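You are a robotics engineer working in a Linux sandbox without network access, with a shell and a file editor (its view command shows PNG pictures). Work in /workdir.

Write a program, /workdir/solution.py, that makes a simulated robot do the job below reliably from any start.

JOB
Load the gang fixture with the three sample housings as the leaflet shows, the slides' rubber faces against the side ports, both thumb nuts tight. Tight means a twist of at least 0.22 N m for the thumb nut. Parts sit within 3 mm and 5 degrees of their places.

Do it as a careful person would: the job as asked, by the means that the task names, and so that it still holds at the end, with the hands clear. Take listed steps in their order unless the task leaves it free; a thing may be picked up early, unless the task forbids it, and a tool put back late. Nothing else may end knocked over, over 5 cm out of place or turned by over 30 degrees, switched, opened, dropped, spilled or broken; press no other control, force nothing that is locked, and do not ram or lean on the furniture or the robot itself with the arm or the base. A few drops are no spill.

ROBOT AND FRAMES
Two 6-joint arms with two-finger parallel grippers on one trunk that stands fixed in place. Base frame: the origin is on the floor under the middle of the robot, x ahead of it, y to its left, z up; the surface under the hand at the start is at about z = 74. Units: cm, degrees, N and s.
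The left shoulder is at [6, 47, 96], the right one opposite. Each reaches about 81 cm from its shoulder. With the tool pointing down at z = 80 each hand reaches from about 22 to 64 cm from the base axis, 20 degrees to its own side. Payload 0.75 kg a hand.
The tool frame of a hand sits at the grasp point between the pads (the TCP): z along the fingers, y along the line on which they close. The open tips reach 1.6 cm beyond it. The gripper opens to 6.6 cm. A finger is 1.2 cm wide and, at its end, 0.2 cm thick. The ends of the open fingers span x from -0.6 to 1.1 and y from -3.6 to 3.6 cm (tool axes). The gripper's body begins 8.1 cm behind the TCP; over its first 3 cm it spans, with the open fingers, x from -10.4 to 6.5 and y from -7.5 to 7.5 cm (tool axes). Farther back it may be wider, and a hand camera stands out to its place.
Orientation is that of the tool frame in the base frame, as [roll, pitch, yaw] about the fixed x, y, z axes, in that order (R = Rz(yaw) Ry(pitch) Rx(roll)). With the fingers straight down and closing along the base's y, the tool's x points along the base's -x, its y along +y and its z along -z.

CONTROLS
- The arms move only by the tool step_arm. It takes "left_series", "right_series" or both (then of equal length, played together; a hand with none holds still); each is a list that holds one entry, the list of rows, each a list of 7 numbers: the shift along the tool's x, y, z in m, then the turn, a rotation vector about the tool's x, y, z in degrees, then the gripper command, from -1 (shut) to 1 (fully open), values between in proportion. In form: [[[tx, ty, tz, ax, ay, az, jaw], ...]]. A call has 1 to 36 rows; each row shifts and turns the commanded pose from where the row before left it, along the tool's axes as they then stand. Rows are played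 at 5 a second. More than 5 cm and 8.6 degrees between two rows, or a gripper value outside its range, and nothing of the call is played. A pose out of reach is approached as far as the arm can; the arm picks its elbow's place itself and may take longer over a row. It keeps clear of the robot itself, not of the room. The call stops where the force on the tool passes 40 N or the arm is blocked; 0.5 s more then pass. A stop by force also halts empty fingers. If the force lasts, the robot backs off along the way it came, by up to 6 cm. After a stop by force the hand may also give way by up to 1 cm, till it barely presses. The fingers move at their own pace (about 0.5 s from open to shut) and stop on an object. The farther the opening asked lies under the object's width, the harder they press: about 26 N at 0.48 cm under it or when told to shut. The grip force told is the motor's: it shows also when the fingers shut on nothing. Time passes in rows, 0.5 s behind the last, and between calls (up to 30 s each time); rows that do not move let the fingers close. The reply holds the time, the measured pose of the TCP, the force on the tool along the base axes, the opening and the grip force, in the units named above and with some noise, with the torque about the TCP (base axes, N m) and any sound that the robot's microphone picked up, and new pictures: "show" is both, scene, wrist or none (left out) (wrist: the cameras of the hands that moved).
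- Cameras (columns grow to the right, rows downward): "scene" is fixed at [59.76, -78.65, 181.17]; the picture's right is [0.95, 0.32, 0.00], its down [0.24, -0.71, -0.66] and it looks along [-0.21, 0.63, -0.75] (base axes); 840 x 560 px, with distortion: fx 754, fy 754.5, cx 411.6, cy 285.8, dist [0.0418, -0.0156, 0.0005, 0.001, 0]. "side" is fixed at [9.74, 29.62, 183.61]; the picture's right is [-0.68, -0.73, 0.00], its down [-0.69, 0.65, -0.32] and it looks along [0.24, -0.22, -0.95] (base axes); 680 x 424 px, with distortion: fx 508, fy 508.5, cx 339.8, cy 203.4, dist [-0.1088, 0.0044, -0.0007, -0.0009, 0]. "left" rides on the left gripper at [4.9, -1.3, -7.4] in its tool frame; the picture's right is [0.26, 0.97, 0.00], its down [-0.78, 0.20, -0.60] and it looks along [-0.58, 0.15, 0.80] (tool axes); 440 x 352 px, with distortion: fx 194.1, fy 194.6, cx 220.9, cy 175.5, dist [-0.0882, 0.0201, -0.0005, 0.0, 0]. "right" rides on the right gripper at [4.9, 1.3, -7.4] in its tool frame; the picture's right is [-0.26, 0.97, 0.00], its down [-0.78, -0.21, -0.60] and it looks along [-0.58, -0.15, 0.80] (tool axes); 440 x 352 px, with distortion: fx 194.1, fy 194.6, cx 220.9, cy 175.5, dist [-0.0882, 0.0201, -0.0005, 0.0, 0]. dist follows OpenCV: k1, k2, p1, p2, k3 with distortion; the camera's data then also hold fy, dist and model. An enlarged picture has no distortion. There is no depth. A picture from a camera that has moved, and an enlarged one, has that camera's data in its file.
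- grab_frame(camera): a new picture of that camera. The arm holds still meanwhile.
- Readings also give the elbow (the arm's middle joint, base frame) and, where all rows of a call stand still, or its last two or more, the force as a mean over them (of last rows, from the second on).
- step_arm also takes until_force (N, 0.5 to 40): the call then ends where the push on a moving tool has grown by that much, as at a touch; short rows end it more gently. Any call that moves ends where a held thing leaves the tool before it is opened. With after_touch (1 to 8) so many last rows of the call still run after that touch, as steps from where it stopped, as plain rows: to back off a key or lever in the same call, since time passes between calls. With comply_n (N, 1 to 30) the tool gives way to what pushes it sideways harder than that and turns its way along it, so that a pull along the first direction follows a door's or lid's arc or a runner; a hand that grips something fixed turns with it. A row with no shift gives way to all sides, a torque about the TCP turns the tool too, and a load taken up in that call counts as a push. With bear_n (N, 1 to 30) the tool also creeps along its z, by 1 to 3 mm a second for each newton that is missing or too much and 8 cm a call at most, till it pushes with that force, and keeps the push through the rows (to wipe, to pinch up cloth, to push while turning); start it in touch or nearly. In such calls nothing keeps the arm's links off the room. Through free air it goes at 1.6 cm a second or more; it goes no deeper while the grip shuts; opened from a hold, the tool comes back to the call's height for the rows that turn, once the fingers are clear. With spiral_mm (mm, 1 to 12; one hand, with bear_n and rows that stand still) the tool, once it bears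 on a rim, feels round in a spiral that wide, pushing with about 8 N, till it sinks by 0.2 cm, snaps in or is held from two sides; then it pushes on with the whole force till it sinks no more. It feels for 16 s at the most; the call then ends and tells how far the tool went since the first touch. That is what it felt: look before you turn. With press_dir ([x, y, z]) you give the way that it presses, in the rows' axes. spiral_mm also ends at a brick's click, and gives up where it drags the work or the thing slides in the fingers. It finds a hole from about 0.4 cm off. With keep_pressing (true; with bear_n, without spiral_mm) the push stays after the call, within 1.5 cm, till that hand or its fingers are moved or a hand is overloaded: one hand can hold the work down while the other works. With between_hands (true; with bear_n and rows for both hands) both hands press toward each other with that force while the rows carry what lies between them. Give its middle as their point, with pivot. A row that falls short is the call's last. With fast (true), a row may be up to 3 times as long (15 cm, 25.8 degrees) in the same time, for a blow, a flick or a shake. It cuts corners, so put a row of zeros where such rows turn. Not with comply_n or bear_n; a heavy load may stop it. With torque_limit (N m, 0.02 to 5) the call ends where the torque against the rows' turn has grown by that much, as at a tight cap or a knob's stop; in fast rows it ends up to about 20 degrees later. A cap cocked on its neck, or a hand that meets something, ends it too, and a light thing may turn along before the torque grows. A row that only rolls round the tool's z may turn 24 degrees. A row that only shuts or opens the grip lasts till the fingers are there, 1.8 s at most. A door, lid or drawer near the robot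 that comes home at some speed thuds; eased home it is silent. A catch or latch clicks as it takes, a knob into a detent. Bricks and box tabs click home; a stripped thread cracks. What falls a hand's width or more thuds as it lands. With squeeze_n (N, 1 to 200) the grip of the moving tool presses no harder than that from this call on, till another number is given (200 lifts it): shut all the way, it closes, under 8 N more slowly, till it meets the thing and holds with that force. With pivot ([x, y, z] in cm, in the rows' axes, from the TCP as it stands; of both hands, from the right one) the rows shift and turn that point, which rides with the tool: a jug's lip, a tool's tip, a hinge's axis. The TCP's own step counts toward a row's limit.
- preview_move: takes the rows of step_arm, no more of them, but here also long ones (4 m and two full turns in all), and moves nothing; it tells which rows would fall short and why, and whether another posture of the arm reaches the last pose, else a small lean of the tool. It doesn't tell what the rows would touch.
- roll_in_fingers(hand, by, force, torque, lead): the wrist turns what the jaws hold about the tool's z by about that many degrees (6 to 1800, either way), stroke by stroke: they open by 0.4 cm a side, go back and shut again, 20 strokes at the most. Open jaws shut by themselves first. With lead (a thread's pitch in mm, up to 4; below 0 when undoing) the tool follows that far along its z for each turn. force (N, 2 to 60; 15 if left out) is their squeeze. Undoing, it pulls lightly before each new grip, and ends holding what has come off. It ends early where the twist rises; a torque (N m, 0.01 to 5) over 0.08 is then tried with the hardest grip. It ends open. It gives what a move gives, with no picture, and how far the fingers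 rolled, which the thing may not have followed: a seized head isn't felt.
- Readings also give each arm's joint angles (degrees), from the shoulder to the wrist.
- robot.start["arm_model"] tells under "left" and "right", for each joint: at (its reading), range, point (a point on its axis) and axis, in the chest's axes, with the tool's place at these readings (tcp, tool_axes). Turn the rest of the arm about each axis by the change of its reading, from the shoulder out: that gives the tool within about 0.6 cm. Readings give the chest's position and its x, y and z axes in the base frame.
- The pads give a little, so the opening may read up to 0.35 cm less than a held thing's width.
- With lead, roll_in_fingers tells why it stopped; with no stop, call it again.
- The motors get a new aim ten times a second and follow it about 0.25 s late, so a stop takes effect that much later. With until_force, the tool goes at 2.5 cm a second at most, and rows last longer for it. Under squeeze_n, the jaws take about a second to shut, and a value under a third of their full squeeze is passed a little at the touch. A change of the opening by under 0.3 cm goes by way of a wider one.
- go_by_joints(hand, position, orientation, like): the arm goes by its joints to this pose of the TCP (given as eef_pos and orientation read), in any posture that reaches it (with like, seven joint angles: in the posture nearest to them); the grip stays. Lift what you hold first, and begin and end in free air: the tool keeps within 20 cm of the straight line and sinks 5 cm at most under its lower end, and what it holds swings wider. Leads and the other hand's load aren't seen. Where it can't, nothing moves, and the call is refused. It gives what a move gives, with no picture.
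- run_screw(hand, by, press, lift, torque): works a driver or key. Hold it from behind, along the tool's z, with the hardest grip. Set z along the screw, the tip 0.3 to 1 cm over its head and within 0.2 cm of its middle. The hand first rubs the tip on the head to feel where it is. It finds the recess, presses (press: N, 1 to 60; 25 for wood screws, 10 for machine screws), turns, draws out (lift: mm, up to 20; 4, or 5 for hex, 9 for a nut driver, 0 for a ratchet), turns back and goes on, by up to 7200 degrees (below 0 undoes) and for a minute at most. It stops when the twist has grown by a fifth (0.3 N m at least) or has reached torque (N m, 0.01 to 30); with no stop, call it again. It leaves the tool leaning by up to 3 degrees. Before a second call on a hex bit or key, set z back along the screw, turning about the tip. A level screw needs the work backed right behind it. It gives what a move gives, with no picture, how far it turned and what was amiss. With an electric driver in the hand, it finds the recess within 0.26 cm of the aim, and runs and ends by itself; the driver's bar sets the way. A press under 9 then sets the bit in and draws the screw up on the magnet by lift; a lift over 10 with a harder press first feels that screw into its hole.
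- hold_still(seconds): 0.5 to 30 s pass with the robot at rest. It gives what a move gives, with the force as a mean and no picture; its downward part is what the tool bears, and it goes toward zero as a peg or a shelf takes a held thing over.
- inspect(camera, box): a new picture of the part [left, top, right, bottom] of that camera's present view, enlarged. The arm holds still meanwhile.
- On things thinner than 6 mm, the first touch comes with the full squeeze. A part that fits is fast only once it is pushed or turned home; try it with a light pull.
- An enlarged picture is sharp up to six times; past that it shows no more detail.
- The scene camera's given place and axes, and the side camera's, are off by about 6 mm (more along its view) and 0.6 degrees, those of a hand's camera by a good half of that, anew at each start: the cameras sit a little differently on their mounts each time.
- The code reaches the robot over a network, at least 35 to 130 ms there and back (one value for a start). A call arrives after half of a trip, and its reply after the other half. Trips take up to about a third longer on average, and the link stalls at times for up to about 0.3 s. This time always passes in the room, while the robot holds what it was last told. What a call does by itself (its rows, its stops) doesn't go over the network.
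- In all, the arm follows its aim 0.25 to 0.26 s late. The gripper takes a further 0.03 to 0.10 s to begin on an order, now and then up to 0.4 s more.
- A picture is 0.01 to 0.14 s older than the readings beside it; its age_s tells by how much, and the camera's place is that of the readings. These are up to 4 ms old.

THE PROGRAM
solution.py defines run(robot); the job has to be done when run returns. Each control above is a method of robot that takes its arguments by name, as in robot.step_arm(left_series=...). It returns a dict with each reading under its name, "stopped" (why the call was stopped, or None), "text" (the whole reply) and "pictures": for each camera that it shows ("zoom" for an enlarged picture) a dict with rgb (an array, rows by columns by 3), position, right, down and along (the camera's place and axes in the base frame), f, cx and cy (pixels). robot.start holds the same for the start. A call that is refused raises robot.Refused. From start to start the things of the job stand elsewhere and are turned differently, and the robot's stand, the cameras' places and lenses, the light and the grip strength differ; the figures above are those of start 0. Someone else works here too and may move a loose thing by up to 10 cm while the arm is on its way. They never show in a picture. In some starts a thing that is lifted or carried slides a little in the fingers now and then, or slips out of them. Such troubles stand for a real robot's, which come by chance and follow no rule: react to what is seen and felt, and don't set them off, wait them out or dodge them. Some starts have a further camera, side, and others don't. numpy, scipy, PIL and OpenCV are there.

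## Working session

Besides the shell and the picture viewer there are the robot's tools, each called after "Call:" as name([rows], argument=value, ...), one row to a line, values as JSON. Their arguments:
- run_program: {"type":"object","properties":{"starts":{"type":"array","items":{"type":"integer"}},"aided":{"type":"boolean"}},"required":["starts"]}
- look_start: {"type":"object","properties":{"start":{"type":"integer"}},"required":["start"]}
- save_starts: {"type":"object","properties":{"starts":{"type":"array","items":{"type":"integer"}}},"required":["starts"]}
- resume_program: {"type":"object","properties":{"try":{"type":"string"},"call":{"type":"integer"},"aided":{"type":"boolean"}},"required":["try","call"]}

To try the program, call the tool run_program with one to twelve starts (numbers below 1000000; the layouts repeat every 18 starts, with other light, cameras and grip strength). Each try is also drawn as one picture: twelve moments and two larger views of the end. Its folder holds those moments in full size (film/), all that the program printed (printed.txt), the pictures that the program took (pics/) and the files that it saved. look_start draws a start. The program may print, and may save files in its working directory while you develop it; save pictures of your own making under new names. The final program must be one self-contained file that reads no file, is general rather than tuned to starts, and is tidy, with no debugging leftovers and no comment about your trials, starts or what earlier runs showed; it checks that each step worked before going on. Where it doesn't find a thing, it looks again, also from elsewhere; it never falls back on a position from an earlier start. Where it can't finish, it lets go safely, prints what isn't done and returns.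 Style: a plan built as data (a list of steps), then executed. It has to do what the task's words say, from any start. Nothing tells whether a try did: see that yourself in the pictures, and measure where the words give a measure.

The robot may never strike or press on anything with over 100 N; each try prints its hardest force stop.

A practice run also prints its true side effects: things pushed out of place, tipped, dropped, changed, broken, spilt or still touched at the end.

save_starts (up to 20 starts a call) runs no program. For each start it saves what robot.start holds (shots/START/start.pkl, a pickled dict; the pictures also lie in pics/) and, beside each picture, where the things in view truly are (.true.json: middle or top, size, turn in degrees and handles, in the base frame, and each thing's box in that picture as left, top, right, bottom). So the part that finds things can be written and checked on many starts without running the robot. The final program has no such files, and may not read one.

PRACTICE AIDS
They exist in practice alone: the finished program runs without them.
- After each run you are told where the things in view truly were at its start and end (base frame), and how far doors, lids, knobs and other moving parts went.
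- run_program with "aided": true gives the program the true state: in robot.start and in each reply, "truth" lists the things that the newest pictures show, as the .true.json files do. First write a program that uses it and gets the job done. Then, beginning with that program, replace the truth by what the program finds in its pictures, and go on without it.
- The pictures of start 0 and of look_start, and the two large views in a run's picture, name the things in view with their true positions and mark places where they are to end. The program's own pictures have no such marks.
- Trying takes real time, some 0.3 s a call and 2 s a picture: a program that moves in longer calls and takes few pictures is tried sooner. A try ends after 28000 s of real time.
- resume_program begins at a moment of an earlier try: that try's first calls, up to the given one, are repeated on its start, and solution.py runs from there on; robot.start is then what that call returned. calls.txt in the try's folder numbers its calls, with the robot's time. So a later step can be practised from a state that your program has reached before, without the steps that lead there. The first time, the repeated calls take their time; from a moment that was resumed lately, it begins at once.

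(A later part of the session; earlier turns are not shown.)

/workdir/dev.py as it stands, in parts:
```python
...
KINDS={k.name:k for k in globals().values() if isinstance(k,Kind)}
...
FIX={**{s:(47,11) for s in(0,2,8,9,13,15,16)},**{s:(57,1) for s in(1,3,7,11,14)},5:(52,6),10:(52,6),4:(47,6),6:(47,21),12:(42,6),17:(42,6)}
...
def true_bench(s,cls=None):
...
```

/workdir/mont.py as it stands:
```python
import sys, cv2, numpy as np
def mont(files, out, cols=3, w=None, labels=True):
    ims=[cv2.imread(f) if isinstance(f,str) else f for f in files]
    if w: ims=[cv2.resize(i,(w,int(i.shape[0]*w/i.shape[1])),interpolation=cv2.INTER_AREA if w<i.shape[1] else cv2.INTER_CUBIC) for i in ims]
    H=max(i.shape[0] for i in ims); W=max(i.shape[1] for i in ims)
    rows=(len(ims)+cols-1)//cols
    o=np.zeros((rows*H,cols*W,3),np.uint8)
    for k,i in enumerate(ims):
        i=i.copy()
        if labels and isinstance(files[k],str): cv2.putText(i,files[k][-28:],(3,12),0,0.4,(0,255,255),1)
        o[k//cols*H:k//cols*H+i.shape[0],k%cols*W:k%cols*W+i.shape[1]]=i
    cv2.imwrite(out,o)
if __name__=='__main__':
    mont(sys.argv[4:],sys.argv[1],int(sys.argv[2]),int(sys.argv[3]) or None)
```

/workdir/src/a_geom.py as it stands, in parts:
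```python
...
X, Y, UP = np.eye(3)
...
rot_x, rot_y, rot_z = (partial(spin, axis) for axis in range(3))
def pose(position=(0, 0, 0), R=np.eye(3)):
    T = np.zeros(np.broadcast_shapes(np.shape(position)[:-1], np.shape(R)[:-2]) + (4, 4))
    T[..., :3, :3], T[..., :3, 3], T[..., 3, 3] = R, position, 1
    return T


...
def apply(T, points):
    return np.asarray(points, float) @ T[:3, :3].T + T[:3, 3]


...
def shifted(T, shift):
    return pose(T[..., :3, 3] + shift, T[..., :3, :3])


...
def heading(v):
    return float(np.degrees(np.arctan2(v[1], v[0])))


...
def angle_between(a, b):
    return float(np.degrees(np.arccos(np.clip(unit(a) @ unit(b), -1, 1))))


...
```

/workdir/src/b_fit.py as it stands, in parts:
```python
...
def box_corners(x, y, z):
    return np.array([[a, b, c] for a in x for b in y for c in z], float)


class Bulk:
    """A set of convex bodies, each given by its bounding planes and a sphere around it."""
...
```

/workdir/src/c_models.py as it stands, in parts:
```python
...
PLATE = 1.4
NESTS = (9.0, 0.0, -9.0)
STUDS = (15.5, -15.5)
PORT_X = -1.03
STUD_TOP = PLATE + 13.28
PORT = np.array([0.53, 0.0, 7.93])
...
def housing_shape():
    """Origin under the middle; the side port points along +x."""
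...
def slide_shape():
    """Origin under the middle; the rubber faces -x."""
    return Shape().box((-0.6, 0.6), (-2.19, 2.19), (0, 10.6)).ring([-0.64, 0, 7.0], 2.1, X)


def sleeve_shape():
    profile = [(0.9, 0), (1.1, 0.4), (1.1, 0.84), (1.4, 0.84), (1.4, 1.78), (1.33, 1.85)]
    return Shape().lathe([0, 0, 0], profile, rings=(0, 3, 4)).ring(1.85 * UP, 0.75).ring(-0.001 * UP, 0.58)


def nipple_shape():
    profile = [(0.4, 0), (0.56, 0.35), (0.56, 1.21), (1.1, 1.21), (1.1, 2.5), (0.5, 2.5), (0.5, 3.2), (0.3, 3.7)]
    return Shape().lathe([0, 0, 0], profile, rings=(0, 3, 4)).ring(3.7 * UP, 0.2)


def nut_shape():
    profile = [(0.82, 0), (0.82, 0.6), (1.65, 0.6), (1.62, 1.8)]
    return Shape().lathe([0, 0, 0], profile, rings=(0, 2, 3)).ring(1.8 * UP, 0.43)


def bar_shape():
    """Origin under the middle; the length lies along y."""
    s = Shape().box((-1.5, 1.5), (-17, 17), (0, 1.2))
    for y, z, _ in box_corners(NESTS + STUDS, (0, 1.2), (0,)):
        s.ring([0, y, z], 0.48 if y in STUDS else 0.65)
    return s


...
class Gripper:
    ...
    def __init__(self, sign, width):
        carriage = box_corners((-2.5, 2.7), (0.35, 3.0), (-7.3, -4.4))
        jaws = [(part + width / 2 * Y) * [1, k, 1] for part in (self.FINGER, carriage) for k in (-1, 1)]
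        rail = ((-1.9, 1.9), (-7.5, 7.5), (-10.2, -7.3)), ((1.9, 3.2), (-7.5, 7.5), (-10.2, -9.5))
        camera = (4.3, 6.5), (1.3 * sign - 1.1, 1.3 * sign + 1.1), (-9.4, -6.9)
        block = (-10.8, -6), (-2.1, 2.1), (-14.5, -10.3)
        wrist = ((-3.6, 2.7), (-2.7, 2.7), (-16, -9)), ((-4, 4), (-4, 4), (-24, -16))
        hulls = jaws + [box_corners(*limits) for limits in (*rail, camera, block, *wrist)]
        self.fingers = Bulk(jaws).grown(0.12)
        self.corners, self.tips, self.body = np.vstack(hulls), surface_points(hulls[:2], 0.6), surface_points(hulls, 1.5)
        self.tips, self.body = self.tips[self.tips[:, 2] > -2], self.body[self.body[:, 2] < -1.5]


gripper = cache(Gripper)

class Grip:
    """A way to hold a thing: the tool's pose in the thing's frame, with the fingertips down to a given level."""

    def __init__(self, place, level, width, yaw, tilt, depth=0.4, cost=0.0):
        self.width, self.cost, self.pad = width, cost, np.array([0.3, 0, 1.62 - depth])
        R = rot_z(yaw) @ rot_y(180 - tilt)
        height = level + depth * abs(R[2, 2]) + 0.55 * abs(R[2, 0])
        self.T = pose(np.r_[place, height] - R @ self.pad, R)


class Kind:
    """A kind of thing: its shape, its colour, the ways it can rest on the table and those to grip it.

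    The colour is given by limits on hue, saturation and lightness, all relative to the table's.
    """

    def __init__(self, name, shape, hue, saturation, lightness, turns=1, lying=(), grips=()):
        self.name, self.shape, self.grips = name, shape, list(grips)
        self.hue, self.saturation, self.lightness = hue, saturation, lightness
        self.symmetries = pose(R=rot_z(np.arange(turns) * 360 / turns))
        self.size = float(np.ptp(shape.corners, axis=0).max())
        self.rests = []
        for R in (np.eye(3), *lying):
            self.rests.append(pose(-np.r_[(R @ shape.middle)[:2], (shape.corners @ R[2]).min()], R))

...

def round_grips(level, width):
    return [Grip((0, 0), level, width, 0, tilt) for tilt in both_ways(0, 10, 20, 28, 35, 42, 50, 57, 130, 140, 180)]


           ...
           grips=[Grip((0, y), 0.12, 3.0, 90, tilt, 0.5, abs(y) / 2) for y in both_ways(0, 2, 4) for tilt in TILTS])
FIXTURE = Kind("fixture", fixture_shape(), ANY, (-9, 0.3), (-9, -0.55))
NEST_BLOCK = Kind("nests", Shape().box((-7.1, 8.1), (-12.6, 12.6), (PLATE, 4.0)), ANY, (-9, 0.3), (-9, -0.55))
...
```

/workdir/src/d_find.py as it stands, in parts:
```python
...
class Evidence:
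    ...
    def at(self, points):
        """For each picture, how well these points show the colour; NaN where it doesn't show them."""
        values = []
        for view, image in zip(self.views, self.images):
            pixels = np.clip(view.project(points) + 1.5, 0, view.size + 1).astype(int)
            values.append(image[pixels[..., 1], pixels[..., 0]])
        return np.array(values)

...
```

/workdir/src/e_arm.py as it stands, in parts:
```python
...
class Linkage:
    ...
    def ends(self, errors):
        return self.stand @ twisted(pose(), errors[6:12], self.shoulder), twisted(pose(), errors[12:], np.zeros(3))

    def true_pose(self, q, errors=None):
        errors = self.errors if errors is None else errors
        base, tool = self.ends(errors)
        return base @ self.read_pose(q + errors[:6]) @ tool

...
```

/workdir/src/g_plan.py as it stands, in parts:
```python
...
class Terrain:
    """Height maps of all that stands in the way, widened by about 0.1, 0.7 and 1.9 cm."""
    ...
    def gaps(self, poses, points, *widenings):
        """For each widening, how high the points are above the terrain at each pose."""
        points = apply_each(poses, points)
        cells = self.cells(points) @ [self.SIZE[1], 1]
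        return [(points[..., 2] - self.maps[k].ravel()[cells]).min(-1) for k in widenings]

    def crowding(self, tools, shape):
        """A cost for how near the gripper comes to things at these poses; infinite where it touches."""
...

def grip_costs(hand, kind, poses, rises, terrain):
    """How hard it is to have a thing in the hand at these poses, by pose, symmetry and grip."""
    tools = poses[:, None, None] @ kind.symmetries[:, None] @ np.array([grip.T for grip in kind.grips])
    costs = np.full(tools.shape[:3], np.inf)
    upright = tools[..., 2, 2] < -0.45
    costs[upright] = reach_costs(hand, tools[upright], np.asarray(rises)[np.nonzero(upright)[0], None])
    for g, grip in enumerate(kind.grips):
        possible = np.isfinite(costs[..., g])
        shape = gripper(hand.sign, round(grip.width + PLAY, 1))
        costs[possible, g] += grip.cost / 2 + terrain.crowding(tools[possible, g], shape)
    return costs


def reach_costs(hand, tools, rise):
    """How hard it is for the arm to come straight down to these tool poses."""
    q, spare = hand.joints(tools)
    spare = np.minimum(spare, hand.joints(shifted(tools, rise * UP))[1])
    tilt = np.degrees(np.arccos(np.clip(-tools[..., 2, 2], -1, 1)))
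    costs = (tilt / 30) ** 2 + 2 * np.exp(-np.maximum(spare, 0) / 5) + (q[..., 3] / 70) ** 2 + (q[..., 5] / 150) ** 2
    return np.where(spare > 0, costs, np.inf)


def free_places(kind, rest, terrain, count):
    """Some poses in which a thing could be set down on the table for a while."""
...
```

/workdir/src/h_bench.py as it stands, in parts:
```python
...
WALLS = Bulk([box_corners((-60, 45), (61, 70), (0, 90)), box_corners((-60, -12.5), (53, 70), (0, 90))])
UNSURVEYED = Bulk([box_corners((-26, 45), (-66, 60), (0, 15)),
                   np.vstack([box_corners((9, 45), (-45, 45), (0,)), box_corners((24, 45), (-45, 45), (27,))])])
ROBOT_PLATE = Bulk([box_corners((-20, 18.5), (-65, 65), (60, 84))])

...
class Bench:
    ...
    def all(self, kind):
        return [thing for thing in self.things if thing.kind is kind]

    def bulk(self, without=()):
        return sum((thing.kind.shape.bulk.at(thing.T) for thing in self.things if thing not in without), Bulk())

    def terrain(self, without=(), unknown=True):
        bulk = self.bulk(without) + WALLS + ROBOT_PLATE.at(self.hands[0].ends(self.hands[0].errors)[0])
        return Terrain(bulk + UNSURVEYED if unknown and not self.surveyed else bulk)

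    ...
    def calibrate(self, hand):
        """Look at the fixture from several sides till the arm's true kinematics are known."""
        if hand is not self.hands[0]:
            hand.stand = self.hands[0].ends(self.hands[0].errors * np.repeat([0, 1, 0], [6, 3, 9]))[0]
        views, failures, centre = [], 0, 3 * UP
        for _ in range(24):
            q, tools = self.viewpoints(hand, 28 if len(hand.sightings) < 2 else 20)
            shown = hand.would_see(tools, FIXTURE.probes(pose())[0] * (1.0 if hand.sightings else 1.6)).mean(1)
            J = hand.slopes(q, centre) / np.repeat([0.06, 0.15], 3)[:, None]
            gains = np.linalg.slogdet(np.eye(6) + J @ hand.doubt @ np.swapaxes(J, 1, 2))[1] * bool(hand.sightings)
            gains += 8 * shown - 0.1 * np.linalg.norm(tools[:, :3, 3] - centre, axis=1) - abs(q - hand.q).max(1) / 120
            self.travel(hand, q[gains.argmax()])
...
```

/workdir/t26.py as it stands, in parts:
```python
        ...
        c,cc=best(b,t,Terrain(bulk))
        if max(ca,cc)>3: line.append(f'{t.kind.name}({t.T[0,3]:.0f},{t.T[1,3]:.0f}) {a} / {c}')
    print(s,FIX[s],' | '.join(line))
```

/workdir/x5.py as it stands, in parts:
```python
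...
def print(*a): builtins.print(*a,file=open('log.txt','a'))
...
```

Call:
run_program(starts=[6], aided=true)

```text
start 6: the program ran to its end; ended at 191 s after 80 calls; force stops 0; side effects: none; picture: runs/019_start6/film.png
truly, at the start (base frame, cm): sample housing middle [52.9, 45.2, 79.2], turned 170.0 degrees; blanking slide middle [37.2, -4.6, 79.9], turned -81.0 degrees; sealing sleeve middle [41.1, -17.3, 74.9], turned -74.0 degrees; test nipple middle [30.7, 0.3, 75.8], turned 149.0 degrees; sample housing middle [50.3, 55.4, 79.2], turned 174.0 degrees; blanking slide middle [41.9, -3.9, 79.9], turned -81.0 degrees; sealing sleeve middle [61.2, -18.3, 74.9], turned 91.0 degrees; test nipple middle [61.2, -8.6, 75.8], turned -55.0 degrees; sample housing middle [38.7, 65.3, 79.2], turned -18.0 degrees; blanking slide middle [46.7, -3.1, 79.9], turned -81.0 degrees; sealing sleeve middle [37.0, -22.6, 74.9], turned -33.0 degrees; test nipple middle [62.5, 5.5, 75.8], turned 88.0 degrees; clamp bar middle [24.6, 2.3, 74.6], turned -85.0 degrees; thumb nut middle [27.0, 29.5, 74.9], turned -127.0 degrees; thumb nut middle [36.1, 47.1, 74.9], turned 180.0 degrees; slide holder middle [42.0, -3.8, 75.5], turned -81.0 degrees
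truly, at the end (base frame, cm): sample housing middle [52.9, 45.2, 79.2], turned 170.0 degrees; blanking slide middle [37.2, -4.6, 79.9], turned -81.0 degrees; sealing sleeve middle [41.1, -17.3, 74.9], turned -74.0 degrees; test nipple middle [30.7, 0.3, 75.8], turned 149.0 degrees; sample housing middle [50.3, 55.4, 79.2], turned 174.0 degrees; blanking slide middle [41.9, -3.9, 79.9], turned -81.0 degrees; sealing sleeve middle [61.2, -18.3, 74.9], turned 91.0 degrees; test nipple middle [61.2, -8.6, 75.8], turned -55.0 degrees; sample housing middle [38.7, 65.3, 79.2], turned -18.0 degrees; blanking slide middle [46.7, -3.1, 79.9], turned -81.0 degrees; sealing sleeve middle [37.0, -22.6, 74.9], turned -33.0 degrees; test nipple middle [62.5, 5.5, 75.8], turned 88.0 degrees; clamp bar middle [24.6, 2.3, 74.6], turned -85.0 degrees; thumb nut middle [27.0, 29.5, 74.9], turned -127.0 degrees; thumb nut middle [36.1, 47.1, 74.9], turned 180.0 degrees; brown mailer middle [37.8, -63.0, 74.1], turned -90.0 degrees
truly, parts that move: brown mailer left back ear turns from 90 (shut) to 0 (open) degrees: 0 at the start, 0 to 0 on the way, 0 at the end
```

```bash
cd /workdir && tail -11 runs/019_start6/log.txt | cut -c1-110
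```

```text
5.4 -1.3 stud in tool [ 5.57 -1.36 -6.96] [1.8, -0.3, 2.3] the left arm was stopped: stopped in row 15 (left h
6.6 -1.3 stud in tool [  7.02  -1.71 -10.49] [5.3, -0.9, -0.8] the left arm was stopped: stopped in row 24 (le
4.3 -1.3 stud in tool [ 4.3  -1.29 -7.6 ] [2.5, -0.8, 4.1] the left arm was stopped: stopped in row 17 (left h
7.4 -1.3 stud in tool [  7.37  -1.33 -11.68] [-0.5, 0.4, 9.9] no touch
5.4 -2.9 stud in tool [ 5.27 -2.86 -9.47] [-0.3, 0.3, 1.9] the left arm was stopped: stopped in row 22 (left h
-10.6 0 stud in tool [-10.58   0.03  -9.47] [-2.6, -0.2, 1.5] the left arm was stopped: stopped in row 21 (lef
-11.6 0 stud in tool [-11.57   0.06 -11.49] [-6.6, 1.6, 11.3] no touch
-9 2.2 stud in tool [-8.69  2.14 -9.96] [1.8, -1.8, -0.3] the left arm was stopped: stopped in row 23 (left ha
-9 3.2 stud in tool [ -8.8    3.37 -11.97] [0.5, -0.7, 3.4] no touch
-3.4 3 stud in tool [-3.43  2.94 -9.26] [-3.9, -0.4, 3.4] the left arm was stopped: stopped in row 21 (left ha
1.9 6 stud in tool [ 2.31  5.89 -9.33] [2.4, -1.7, -4.4] the left arm was stopped: stopped in row 19 (left han
```

```bash
cd /workdir
python3 - <<'E'
p='src/c_models.py'; s=open(p).read()
a=s.index("        carriage = box_corners"); b=s.index("        self.fingers = Bulk(jaws)")
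s=s[:a]+'''        carriage = box_corners((-2.5, 2.7), (0.35, 3.0), (-7.6, -4.4))
        jaws = [(part + width / 2 * Y) * [1, k, 1] for part in (self.FINGER, carriage) for k in (-1, 1)]
        rail = ((-1.9, 1.9), (-7.5, 7.5), (-10.2, -7.65)), ((-3.4, 3.2), (-6.3, 6.3), (-11, -9))
        camera = (4.3, 6.5), (1.3 * sign - 1.2, 1.3 * sign + 1.2), (-9.4, -6.9)
        block = (-10.9, -6), (-2.2, 2.2), (-14.5, -9.45)
        wrist = ((-6, 2.7), (-2.7, 2.7), (-16, -10)), ((-4, 4), (-4, 4), (-24, -16))
        hulls = jaws + [box_corners(*limits) for limits in (*rail, camera, block, *wrist)]
'''+s[b:]
a=s.index("class Grip:"); b=s.index("class Kind:")
s=s[:a]+'''class Grip:
    """A way to hold a thing: the tool's pose in the thing's frame, with the fingertips down to a given level.

    A loose grip is good for moving a thing about the table, but not for seating it.
    """

    def __init__(self, place, level, width, yaw, tilt, depth=0.4, cost=0.0, lean=0.0, across=0.3, loose=False):
        self.width, self.cost, self.loose, self.pad = width, cost, loose, np.array([across, 0, 1.62 - depth])
        R = rot_z(yaw) @ rot_x(lean) @ rot_y(180 - tilt)
        height = level + depth * abs(R[2, 2]) + 0.55 * abs(R[2, 0]) + (width + PLAY) / 2 * abs(R[2, 1])
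        self.T = pose(np.r_[place, height] - R @ self.pad, R)


'''+s[b:]
s=s.replace("""        self.name, self.shape, self.grips = name, shape, list(grips)
""","""        self.name, self.shape = name, shape
        self.grips = [grip for grip in grips if shape.bulk.gaps(apply(grip.T, gripper(0, grip.width + PLAY).body), 1).min() > 0.25]
""")
a=s.index("def round_grips"); b=s.index("FIXTURE = Kind")
s=s[:a]+'''def round_grips(level, width, **options):
    tilts = both_ways(0, 10, 20, 28, 35, 42, 49, 56, 72, 90, 108, 130, 140, 180)
    return [Grip((0, 0), level, width, 0, tilt, **options) for tilt in tilts]


PLAY = 1.0
TILTS = both_ways(0, 8, 16, 23, 30, 36, 42, 48)
ROUND = dict(turns=24, lying=(rot_y(90), rot_y(180)))
ANY = (-999, 999)
HOUSING = Kind("housing", housing_shape(), (-105, -50), (0.11, 0.55), (-0.6, 9), lying=(rot_x(90), rot_x(-90)),
               grips=[Grip((-2.6, 0), 6.65, 3.08, yaw, tilt, 0.8) for yaw in (0, 180) for tilt in TILTS])
SLIDE = Kind("slide", slide_shape(), (-28, 15), (0.45, 9), ANY, lying=(rot_y(90), rot_y(-90), rot_x(90), rot_x(-90)),
             grips=[Grip((0, 0), 9.25, 1.2, yaw, tilt, 0.5) for yaw in (-90, 90) for tilt in TILTS]
             + [Grip((0, 0), 8.8, 4.38, yaw, tilt, 0.7) for yaw in (0, 180) for tilt in TILTS + both_ways(54, 60)]
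             + [Grip((0, 0), 9.2, 4.54, yaw + skew, tilt, 0.7, 2 + abs(skew) / 6) for yaw in (0, 180)
                for skew in both_ways(14, 20, 26, 32) for tilt in both_ways(42, 48, 52, 56, 60)])
SLEEVE = Kind("sleeve", sleeve_shape(), (-62, -32), (0.55, 9), ANY, grips=round_grips(0.98, 2.8), **ROUND)
NIPPLE = Kind("nipple", nipple_shape(), (-95, -62), (0.45, 9), ANY, **ROUND, grips=round_grips(1.4, 2.2)
              + [Grip((0, 0), 2.62, 1.0, yaw, tilt, 0.3, 2, loose=True) for yaw in (0, 7.5) for tilt in both_ways(*range(28, 57, 4))])
NUT = Kind("nut", nut_shape(), ANY, (-9, 0.3), (-9, -0.7), **ROUND, grips=round_grips(0.6, 3.28, loose=True)
           + [Grip((0, 0), 0.5, 3.28, 0, tilt, 0.6, abs(tilt), across=0) for tilt in both_ways(0, 1.5, 3, 4.5, 6)])
BAR = Kind("bar", bar_shape(), (110, 165), (0.3, 9), ANY, turns=2,
           grips=[Grip((0, y), 0.12, 3.0, 90, tilt, 0.5, 1.5 * abs(y) + abs(lean) / 3, lean, loose=bool(lean))
                  for y in both_ways(0, 1, 2, 3) for tilt in TILTS for lean in both_ways(0, 7) if not lean * tilt])
'''+s[b:]
open(p,'w').write(s)

p='src/g_plan.py'; s=open(p).read()
a=s.index("def grip_costs"); b=s.index("def reach_costs")
s=s[:a]+'''def grip_costs(hand, kind, grips, poses, rises, terrain):
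    """How hard it is to have a thing in the hand at these poses, by pose, symmetry and grip."""
    tools = np.array(poses)[:, None, None] @ kind.symmetries[:, None] @ np.array([grip.T for grip in grips])
    costs, widths = np.full(tools.shape[:3], np.inf), np.array([round(grip.width + PLAY, 1) for grip in grips])
    upright = tools[..., 2, 2] < -0.45
    costs[upright] = reach_costs(hand, tools[upright], np.array(rises)[np.nonzero(upright)[0], None])
    for width in set(widths):
        chosen = np.isfinite(costs) & (widths == width)
        costs[chosen] += terrain.crowding(tools[chosen], gripper(hand.sign, width))
    return costs + [grip.cost / 2 for grip in grips]


'''+s[b:]
open(p,'w').write(s)

p='src/h_bench.py'; s=open(p).read()
s=s.replace("box_corners((-20, 18.5), (-65, 65), (60, 84))","box_corners((-20, 17.8), (-65, 65), (77, 83.6))")
s=s.replace("""        bulk = self.bulk(without) + WALLS + ROBOT_PLATE.at(self.hands[0].ends(self.hands[0].errors)[0])
        return Terrain(bulk + UNSURVEYED if unknown and not self.surveyed else bulk)""","""        bulk = self.bulk(without) + self.room()
        return Terrain(bulk + UNSURVEYED if unknown and not self.surveyed else bulk)""")
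s=s.replace("""    def terrain(self""","""    def room(self):
        return WALLS + ROBOT_PLATE.at(self.hands[0].base())

    def terrain(self""")
s=s.replace("hand.stand = self.hands[0].ends(self.hands[0].errors * np.repeat([0, 1, 0], [6, 3, 9]))[0]","hand.stand = self.hands[0].base()")
open(p,'w').write(s)
p='src/e_arm.py'; s=open(p).read()
s=s.replace("""    def true_pose(self""","""    def base(self):
        return shifted(self.stand, self.errors[6:9])

    def true_pose(self""")
open(p,'w').write(s)
E
cat > src/i_moves.py <<'E'


# ---------------------------------------------------------------- seats, and the way of a thing to its seat

class Seat:
    """A place for a thing, on the fixture or on the thing in another seat.

    entry is where the thing lies, relative to that place, when it begins to enter.
    """

    def __init__(self, name, kind, offset, entry, under=None):
        self.name, self.kind, self.offset, self.entry, self.under = name, kind, pose(offset), np.array(entry), under
        self.thing = None

    @property
    def T(self):
        if self.under is None:
            return self.offset
        return (self.under.thing or self.under).T @ self.offset


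def fixture_seats():
    seats = []
    for name, y in zip(("left", "middle", "right"), NESTS):
        nest = Seat(f"{name} housing", HOUSING, (-1.56, y, PLATE + 0.6), 1.95 * UP)
        port = Seat(f"{name} sleeve", SLEEVE, PORT - 0.84 * UP, 0.84 * UP, nest)
        seats += [nest, Seat(f"{name} slide", SLIDE, (6.65, y, PLATE + 0.6), (0.1, 0, 8.86)), port,
                  Seat(f"{name} nipple", NIPPLE, 0.64 * UP, 1.21 * UP, port)]
    seats.append(Seat("bar", BAR, (PORT_X, 0, PLATE + 10.9), 2.35 * UP))
    seats += [Seat(f"{name} nut", NUT, (PORT_X, y, STUD_TOP - 0.2), 0.2 * UP) for name, y in zip(("left", "right"), STUDS)]
    return {seat.name: seat for seat in seats}


class Stop:
    """Where a thing may be let go of, a seat or a place on the table, and what its further way would cost."""

    def __init__(self, T, seat=None, onward=0.0):
        self.T, self.seat, self.onward = T, seat, onward
        self.rise = 0.7 + (seat.entry[2] if seat else 2.5 * (T[2, 3] > 0.3))


def stop_costs(hand, kind, grips, stops, terrain):
    """The cost of each grip at each stop, with the thing turned in the best of its equal ways."""
    costs = grip_costs(hand, kind, grips, [stop.T for stop in stops], [stop.rise for stop in stops], terrain).min(1)
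    return np.where(np.outer([bool(stop.seat) for stop in stops], [grip.loose for grip in grips]), np.inf, costs)


def table_stops(kind, rests, terrain):
    return [Stop(T) for rest in rests for T in free_places(kind, rest, terrain, 900 // max(len(kind.symmetries), 2))]


def rate_stops(hands, kind, goals, relays, terrain):
    """Work out what it costs to get from each relay stop, by further ones if need be, to one of the goals."""
    stops = goals + relays
    costs = np.hstack([stop_costs(hand, kind, kind.grips, stops, terrain) for hand in hands])
    tolls = np.array([6 + 2 * (kind is SLIDE and not stop.seat) for stop in relays])
    onward = np.r_[np.zeros(len(goals)), tolls * np.inf]
    for _ in range(3):
        onward[len(goals):] = tolls + (costs + (costs + onward[:, None]).min(0)).min(1)[len(goals):]
    for stop, cost in zip(stops, onward):
        stop.onward = cost
    return [stop for stop in stops if np.isfinite(stop.onward)]


class Carry:
    """The easiest way for a hand to bring a thing, with one of these grips, to one of these stops."""

    def __init__(self, hand, thing, grips, stops, terrain):
        self.hand, self.thing, self.cost, kind = hand, thing, np.inf, thing.kind
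        first = np.zeros((1, len(grips)))
        if thing.held is None:
            first = grip_costs(hand, kind, grips, [thing.T], [Stop(thing.T, thing.seat).rise], terrain)[0]
        usable = np.nonzero(np.isfinite(first.min(0)))[0]
        if len(usable) and stops:
            costs = stop_costs(hand, kind, [grips[g] for g in usable], stops, terrain)
            costs += first.min(0)[usable] + [[stop.onward] for stop in stops]
            stop, g = np.unravel_index(costs.argmin(), costs.shape)
            self.cost, self.stop, self.grip = costs.min(), stops[stop], grips[usable[g]]
            self.pick = thing.T @ kind.symmetries[first[:, usable[g]].argmin()] @ self.grip.T
            last = grip_costs(hand, kind, [self.grip], [self.stop.T], [self.stop.rise], terrain)
            self.target = self.stop.T @ kind.symmetries[last.argmin()]


def easiest(carries):
    return min(carries, key=lambda carry: carry.cost)
E
cat > t25.py <<'E'
from dev import *
import sys, dev
dev.log=lambda *a:0
def tilt(T): return angle_between(T[:3,2],-UP)
ORDER=[HOUSING,SLIDE,SLEEVE,NIPPLE,BAR,NUT]
def plan(b,things,goal,S):
    kind=goal.kind; ter={t:b.terrain([t]) for t in things}; stops=[Stop(goal.T,goal)]
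    c=easiest(Carry(h,t,kind.grips,stops,ter[t]) for t in things for h in b.hands)
    if c.cost>9:
        T=ter[things[0]] if len(things)==1 else b.terrain()
        spare=[Stop(x.T,x) for x in S.values() if x.kind is kind and x is not goal and not x.thing and kind is not NUT]
        rests=kind.rests[:1+any(t.T[2,2]<.9 for t in things)]
        stops=rate_stops(b.hands,kind,stops,spare+table_stops(kind,rests,T),T)
        c=easiest(Carry(h,t,kind.grips,stops,ter[t]) for t in things for h in b.hands)
    return c
def do(m):
    t=m.thing; txt=f' {m.hand.side[0]}{tilt(m.pick):.0f}'+(f'w{m.grip.width}' if t.kind is SLIDE else '')+(f'c{m.grip.cost:.1f}' if m.grip.cost else '')
    if t.seat: t.seat.thing=None
    t.T,t.seat=m.target,m.stop.seat
    if t.seat: t.seat.thing=t
    return txt
for s in map(int,sys.argv[1:]):
    b=true_bench(s); S=fixture_seats(); print('== start',s,FIX[s]); n=0; t0=time.time(); line=[]
    for kind in (BAR,SLEEVE,NIPPLE):
        before=ORDER[:ORDER.index(kind)]
        for t in b.all(kind):
            later=Terrain(b.bulk([t]+[x for x in b.things if x.kind in before])+sum((x.kind.shape.bulk.at(x.T) for x in S.values() if x.kind in before),b.room()))
            cl=min(stop_costs(h,kind,kind.grips,[Stop(t.T)],later).min() for h in b.hands)
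            if cl>(2.2 if kind is BAR else 5):
                now=b.terrain([t])
                stops=rate_stops(b.hands,kind,[Stop(x.T,x) for x in S.values() if x.kind is kind],table_stops(kind,kind.rests[:1+(t.T[2,2]<.9)],now),later)
                m=easiest(Carry(h,t,kind.grips,[x for x in stops if not x.seat],now) for h in b.hands)
                txt=f'{kind.name}({t.T[0,3]:.0f},{t.T[1,3]:.0f}) later {cl:.1f} now {m.cost:.1f}'
                if np.isfinite(m.cost): txt+=do(m)+f' ({t.T[0,3]:.0f},{t.T[1,3]:.0f},{heading(t.T[:,0]):.0f}°)'; n+=1
                line.append(txt)
    if line: print('   FETCH',' | '.join(line))
    for kind in ORDER:
        goals=[x for x in S.values() if x.kind is kind]
        if kind is HOUSING or kind is NUT: goals=goals[::-1]
        if kind is SLIDE: goals=[goals[1],goals[0],goals[2]]
        line=[]
        for goal in goals:
            m=plan(b,[t for t in b.all(kind) if not t.seat],goal,S)
            txt=f'{goal.name[:1]}[{m.cost:.1f}]'
            for k in range(5):
                if not np.isfinite(m.cost): txt+=f' ({m.thing.T[0,3]:.0f},{m.thing.T[1,3]:.0f}) FAIL'; m.thing.T=goal.T; m.thing.seat=goal; goal.thing=m.thing; break
                txt+=do(m); n+=1; t=m.thing
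                if t.seat is goal: break
                txt+=' '+(t.seat.name.split()[0] if t.seat else f'({t.T[0,3]:.0f},{t.T[1,3]:.0f})')
                m=plan(b,[t],goal,S)
            line.append(txt)
        print('  ',kind.name,' | '.join(line))
    print('   moves',n,round(time.time()-t0),'s')
E
python3 -c "
from dev import *
for k in KINDS.values(): print(k.name,len(k.grips))"
python3 t25.py 0 6 12 17 > tmp/a.txt 2>&1 & python3 t25.py 1 5 3 > tmp/b.txt 2>&1; wait; cat tmp/a.txt tmp/b.txt
```

```text
housing 29
slide 228
sleeve 27
nipple 59
nut 36
bar 107
fixture 0
nests 0
leaflet 0
slide holder 0
nipple holder 0
== start 0 (47, 11)
   FETCH bar(-14,-1) later inf now 6.4 l0 (-19,6,180°)
   housing r[0.4] l8 | m[0.8] l0 | l[2.4] l0
   slide m[3.2] l30w1.2 | l[5.3] l36w1.2 | r[7.5] r48w1.2
   sleeve l[0.2] l0 | m[1.1] l10 | r[1.7] r20
   nipple l[6.4] r0 (-18,-18) l10 | m[3.8] r35 | r[1.9] r20
   bar b[0.2] l0
   nut r[8.4] l0 (-20,-12) r1c1.5 | l[0.3] l0
   moves 18 20 s
== start 6 (47, 21)
   FETCH nipple(16,-16) later inf now 13.8 l32c2.0 (-19,-2,-60°)
   housing r[0.3] l8 | m[0.1] l0 | l[1.2] l8
   slide m[0.6] l8w1.2 | l[1.1] l16w1.2 | r[2.5] l23w1.2
   sleeve l[7.4] r10 (-16,-12) l0 | m[7.4] r20 (-16,-12) l0 | r[7.7] r42
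   nipple l[0.1] l0 | m[0.1] l0 | r[5.4] r35
   bar b[9.3] l7c2.3 (2,35) l0
   nut r[0.5] l0 | l[0.4] l0
   moves 19 15 s
== start 12 (42, 6)
   FETCH bar(-18,9) later 5.1 now 10.6 l7c2.3 (-13,18,165°)
   housing r[0.5] l8 | m[0.2] l0 | l[1.3] l16
   slide m[5.8] r42w1.2 | l[8.2] r0w4.38 (-16,-4) l0w1.2 | r[2.1] r23w4.38
   sleeve l[2.3] l20 | m[1.4] r20 | r[1.4] r20
   nipple l[4.6] r35 | m[1.9] r20 | r[0.3] r0
   bar b[0.4] l0
   nut r[7.2] l0 (-19,-2) r0 | l[0.9] l0
   moves 18 23 s
== start 17 (42, 6)
   FETCH bar(-19,1) later 3.5 now 12.3 l7c2.3 (-16,-4,180°)
   housing r[0.6] l8 | m[0.2] l0 | l[0.9] l8
   slide m[5.8] r42w1.2 | l[8.3] r0w4.38 (-20,-7) l0w1.2 | r[1.9] r23w4.38
   sleeve l[7.6] r42 | m[1.4] r20 | r[0.9] r10
   nipple l[4.4] r35 | m[1.9] r20 | r[8.9] r34
   bar b[1.6] l0
   nut r[7.5] l0 (-19,-2) r0 | l[0.4] l0
   moves 18 21 s
== start 1 (57, 1)
   FETCH bar(-15,-1) later inf now 14.8 l8 (-13,18,150°)
   housing r[20.4] l8 left l30 middle r36 | m[17.7] l16 (-19,40) l0 (8,35) l30 | l[10.0] l30 (0,38) l8
   slide m[21.4] r0w4.38 (-14,-14) l52w4.54c5.3 | l[13.7] r0w1.2 (-13,-12) l42w4.38 | r[8.7] r42w4.38
   sleeve l[7.4] r0 (-19,-2) l20 | m[4.5] r35 | r[1.9] r20
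   nipple l[1.1] l20 | m[4.1] r35 | r[15.9] r15 (-21,-11) r41
   bar b[7.8] l42
   nut r[11.6] l0 (-20,-1) r5c4.5 | l[2.3] l1c1.5
   moves 26 56 s
== start 5 (52, 6)
   FETCH nipple(12,-8) later inf now inf
   housing r[4.7] l30 | m[0.3] l8 | l[0.3] l8
   slide m[12.2] r0w1.2 (-19,-20) l36w4.38 | l[9.8] r0w1.2 (-20,-14) l23w4.38 | r[8.8] r42w4.38
   sleeve l[6.4] r0 (-22,-12) l10 | m[5.0] r35 | r[1.7] r20
   nipple l[4.4] l35 | m[4.2] r35 | r[inf] (12,-8) FAIL
   bar b[1.1] l16
   nut r[8.4] l0 (-20,-6) r1c1.5 | l[0.1] l0
   moves 18 40 s
== start 3 (57, 1)
   FETCH bar(-14,0) later inf now 15.5 l8 (-13,11,180°)
   housing r[13.9] l30 middle r36 | m[3.4] l30 | l[0.4] l8
   slide m[21.4] r0w4.38 (-14,-14) l52w4.54c5.3 | l[13.7] r0w1.2 (-13,-12) l42w4.38 | r[10.4] r42w4.38
   sleeve l[1.4] l20 | m[3.8] l28 | r[1.9] r20
   nipple l[7.1] r0 (-22,-4) l20 | m[3.4] r35 | r[1.2] r20
   bar b[8.2] l42
   nut r[11.6] l0 (-20,-1) r5c4.5 | l[2.3] l1c1.5
   moves 21 62 s
```

```bash
cd /workdir && ls && wc -l src/*.py && cat build.sh xlog.py x9.py
```

```text
build.sh
dev.py
finger.py
fixmodel.py
housing.py
housing2.py
mont.py
parts.py
pics
runs
shots
solution.py
src
start0
t1.py
t10.py
t11.py
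t12.py
t13.py
t14.py
t15.py
t16.py
t17.py
t18.py
t19.py
t2.py
t20.py
t21.py
t22.py
t23.py
t24.py
t25.py
t26.py
t27.py
t28.py
t3.py
t4.py
t5.py
t6.py
t7.py
t8.py
t9.py
tab.py
tmp
vis.py
x1.py
x10.py
x2.py
x3.py
x4.py
x5.py
x6.py
x7.py
x8.py
x9.py
xlib.py
xlog.py
  117 src/a_geom.py
  307 src/b_fit.py
  222 src/c_models.py
  117 src/d_find.py
  175 src/e_arm.py
   70 src/f_hand.py
   92 src/g_plan.py
  159 src/h_bench.py
   85 src/i_moves.py
 1344 total
#!/bin/sh
# build.sh [extra files] : concatenates src into solution.py
cd /workdir; cat src/*.py "$@" > solution.py


import pickle, time
_LOG = open("log.txt", "w")
np.set_printoptions(precision=2, suppress=True, linewidth=200)
def log(*a):
    print(*[round(x, 2) if isinstance(x, float) else x for x in a], file=_LOG, flush=True)
ALL_VIEWS = []
_snap = Hand.snap
def snap(self, points=None):
    v = _snap(self, points); ALL_VIEWS.append(v); v.number = len(ALL_VIEWS) - 1; return v
Hand.snap = snap
def dump(b, name, extra=None):
    V=[]
    for v in ALL_VIEWS:
        d={k:x for k,x in v.__dict__.items() if k not in('hand','blockers','blurred')}; d['side']=v.hand.side; V.append(d)
    H={h.side:{k:getattr(h,k) for k in('stand','errors','doubt','mount','nominal','sightings','table_colour','q')} for h in b.hands}
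    pickle.dump(dict(views=V,hands=H,extra=extra,things=[(t.kind.name,t.T,t.seat) for t in b.things]),open(name,'wb'))
def run(robot):
    b=Bench(robot)
    try:
        for hand in b.hands:
            t=time.process_time()
            b.calibrate(hand)
            log(hand.errors, time.process_time()-t, hand.reply['t'])
        b.survey()
        log('survey', time.process_time()-t, hand.reply['t'])
    finally:
        dump(b,'state.pkl')
```

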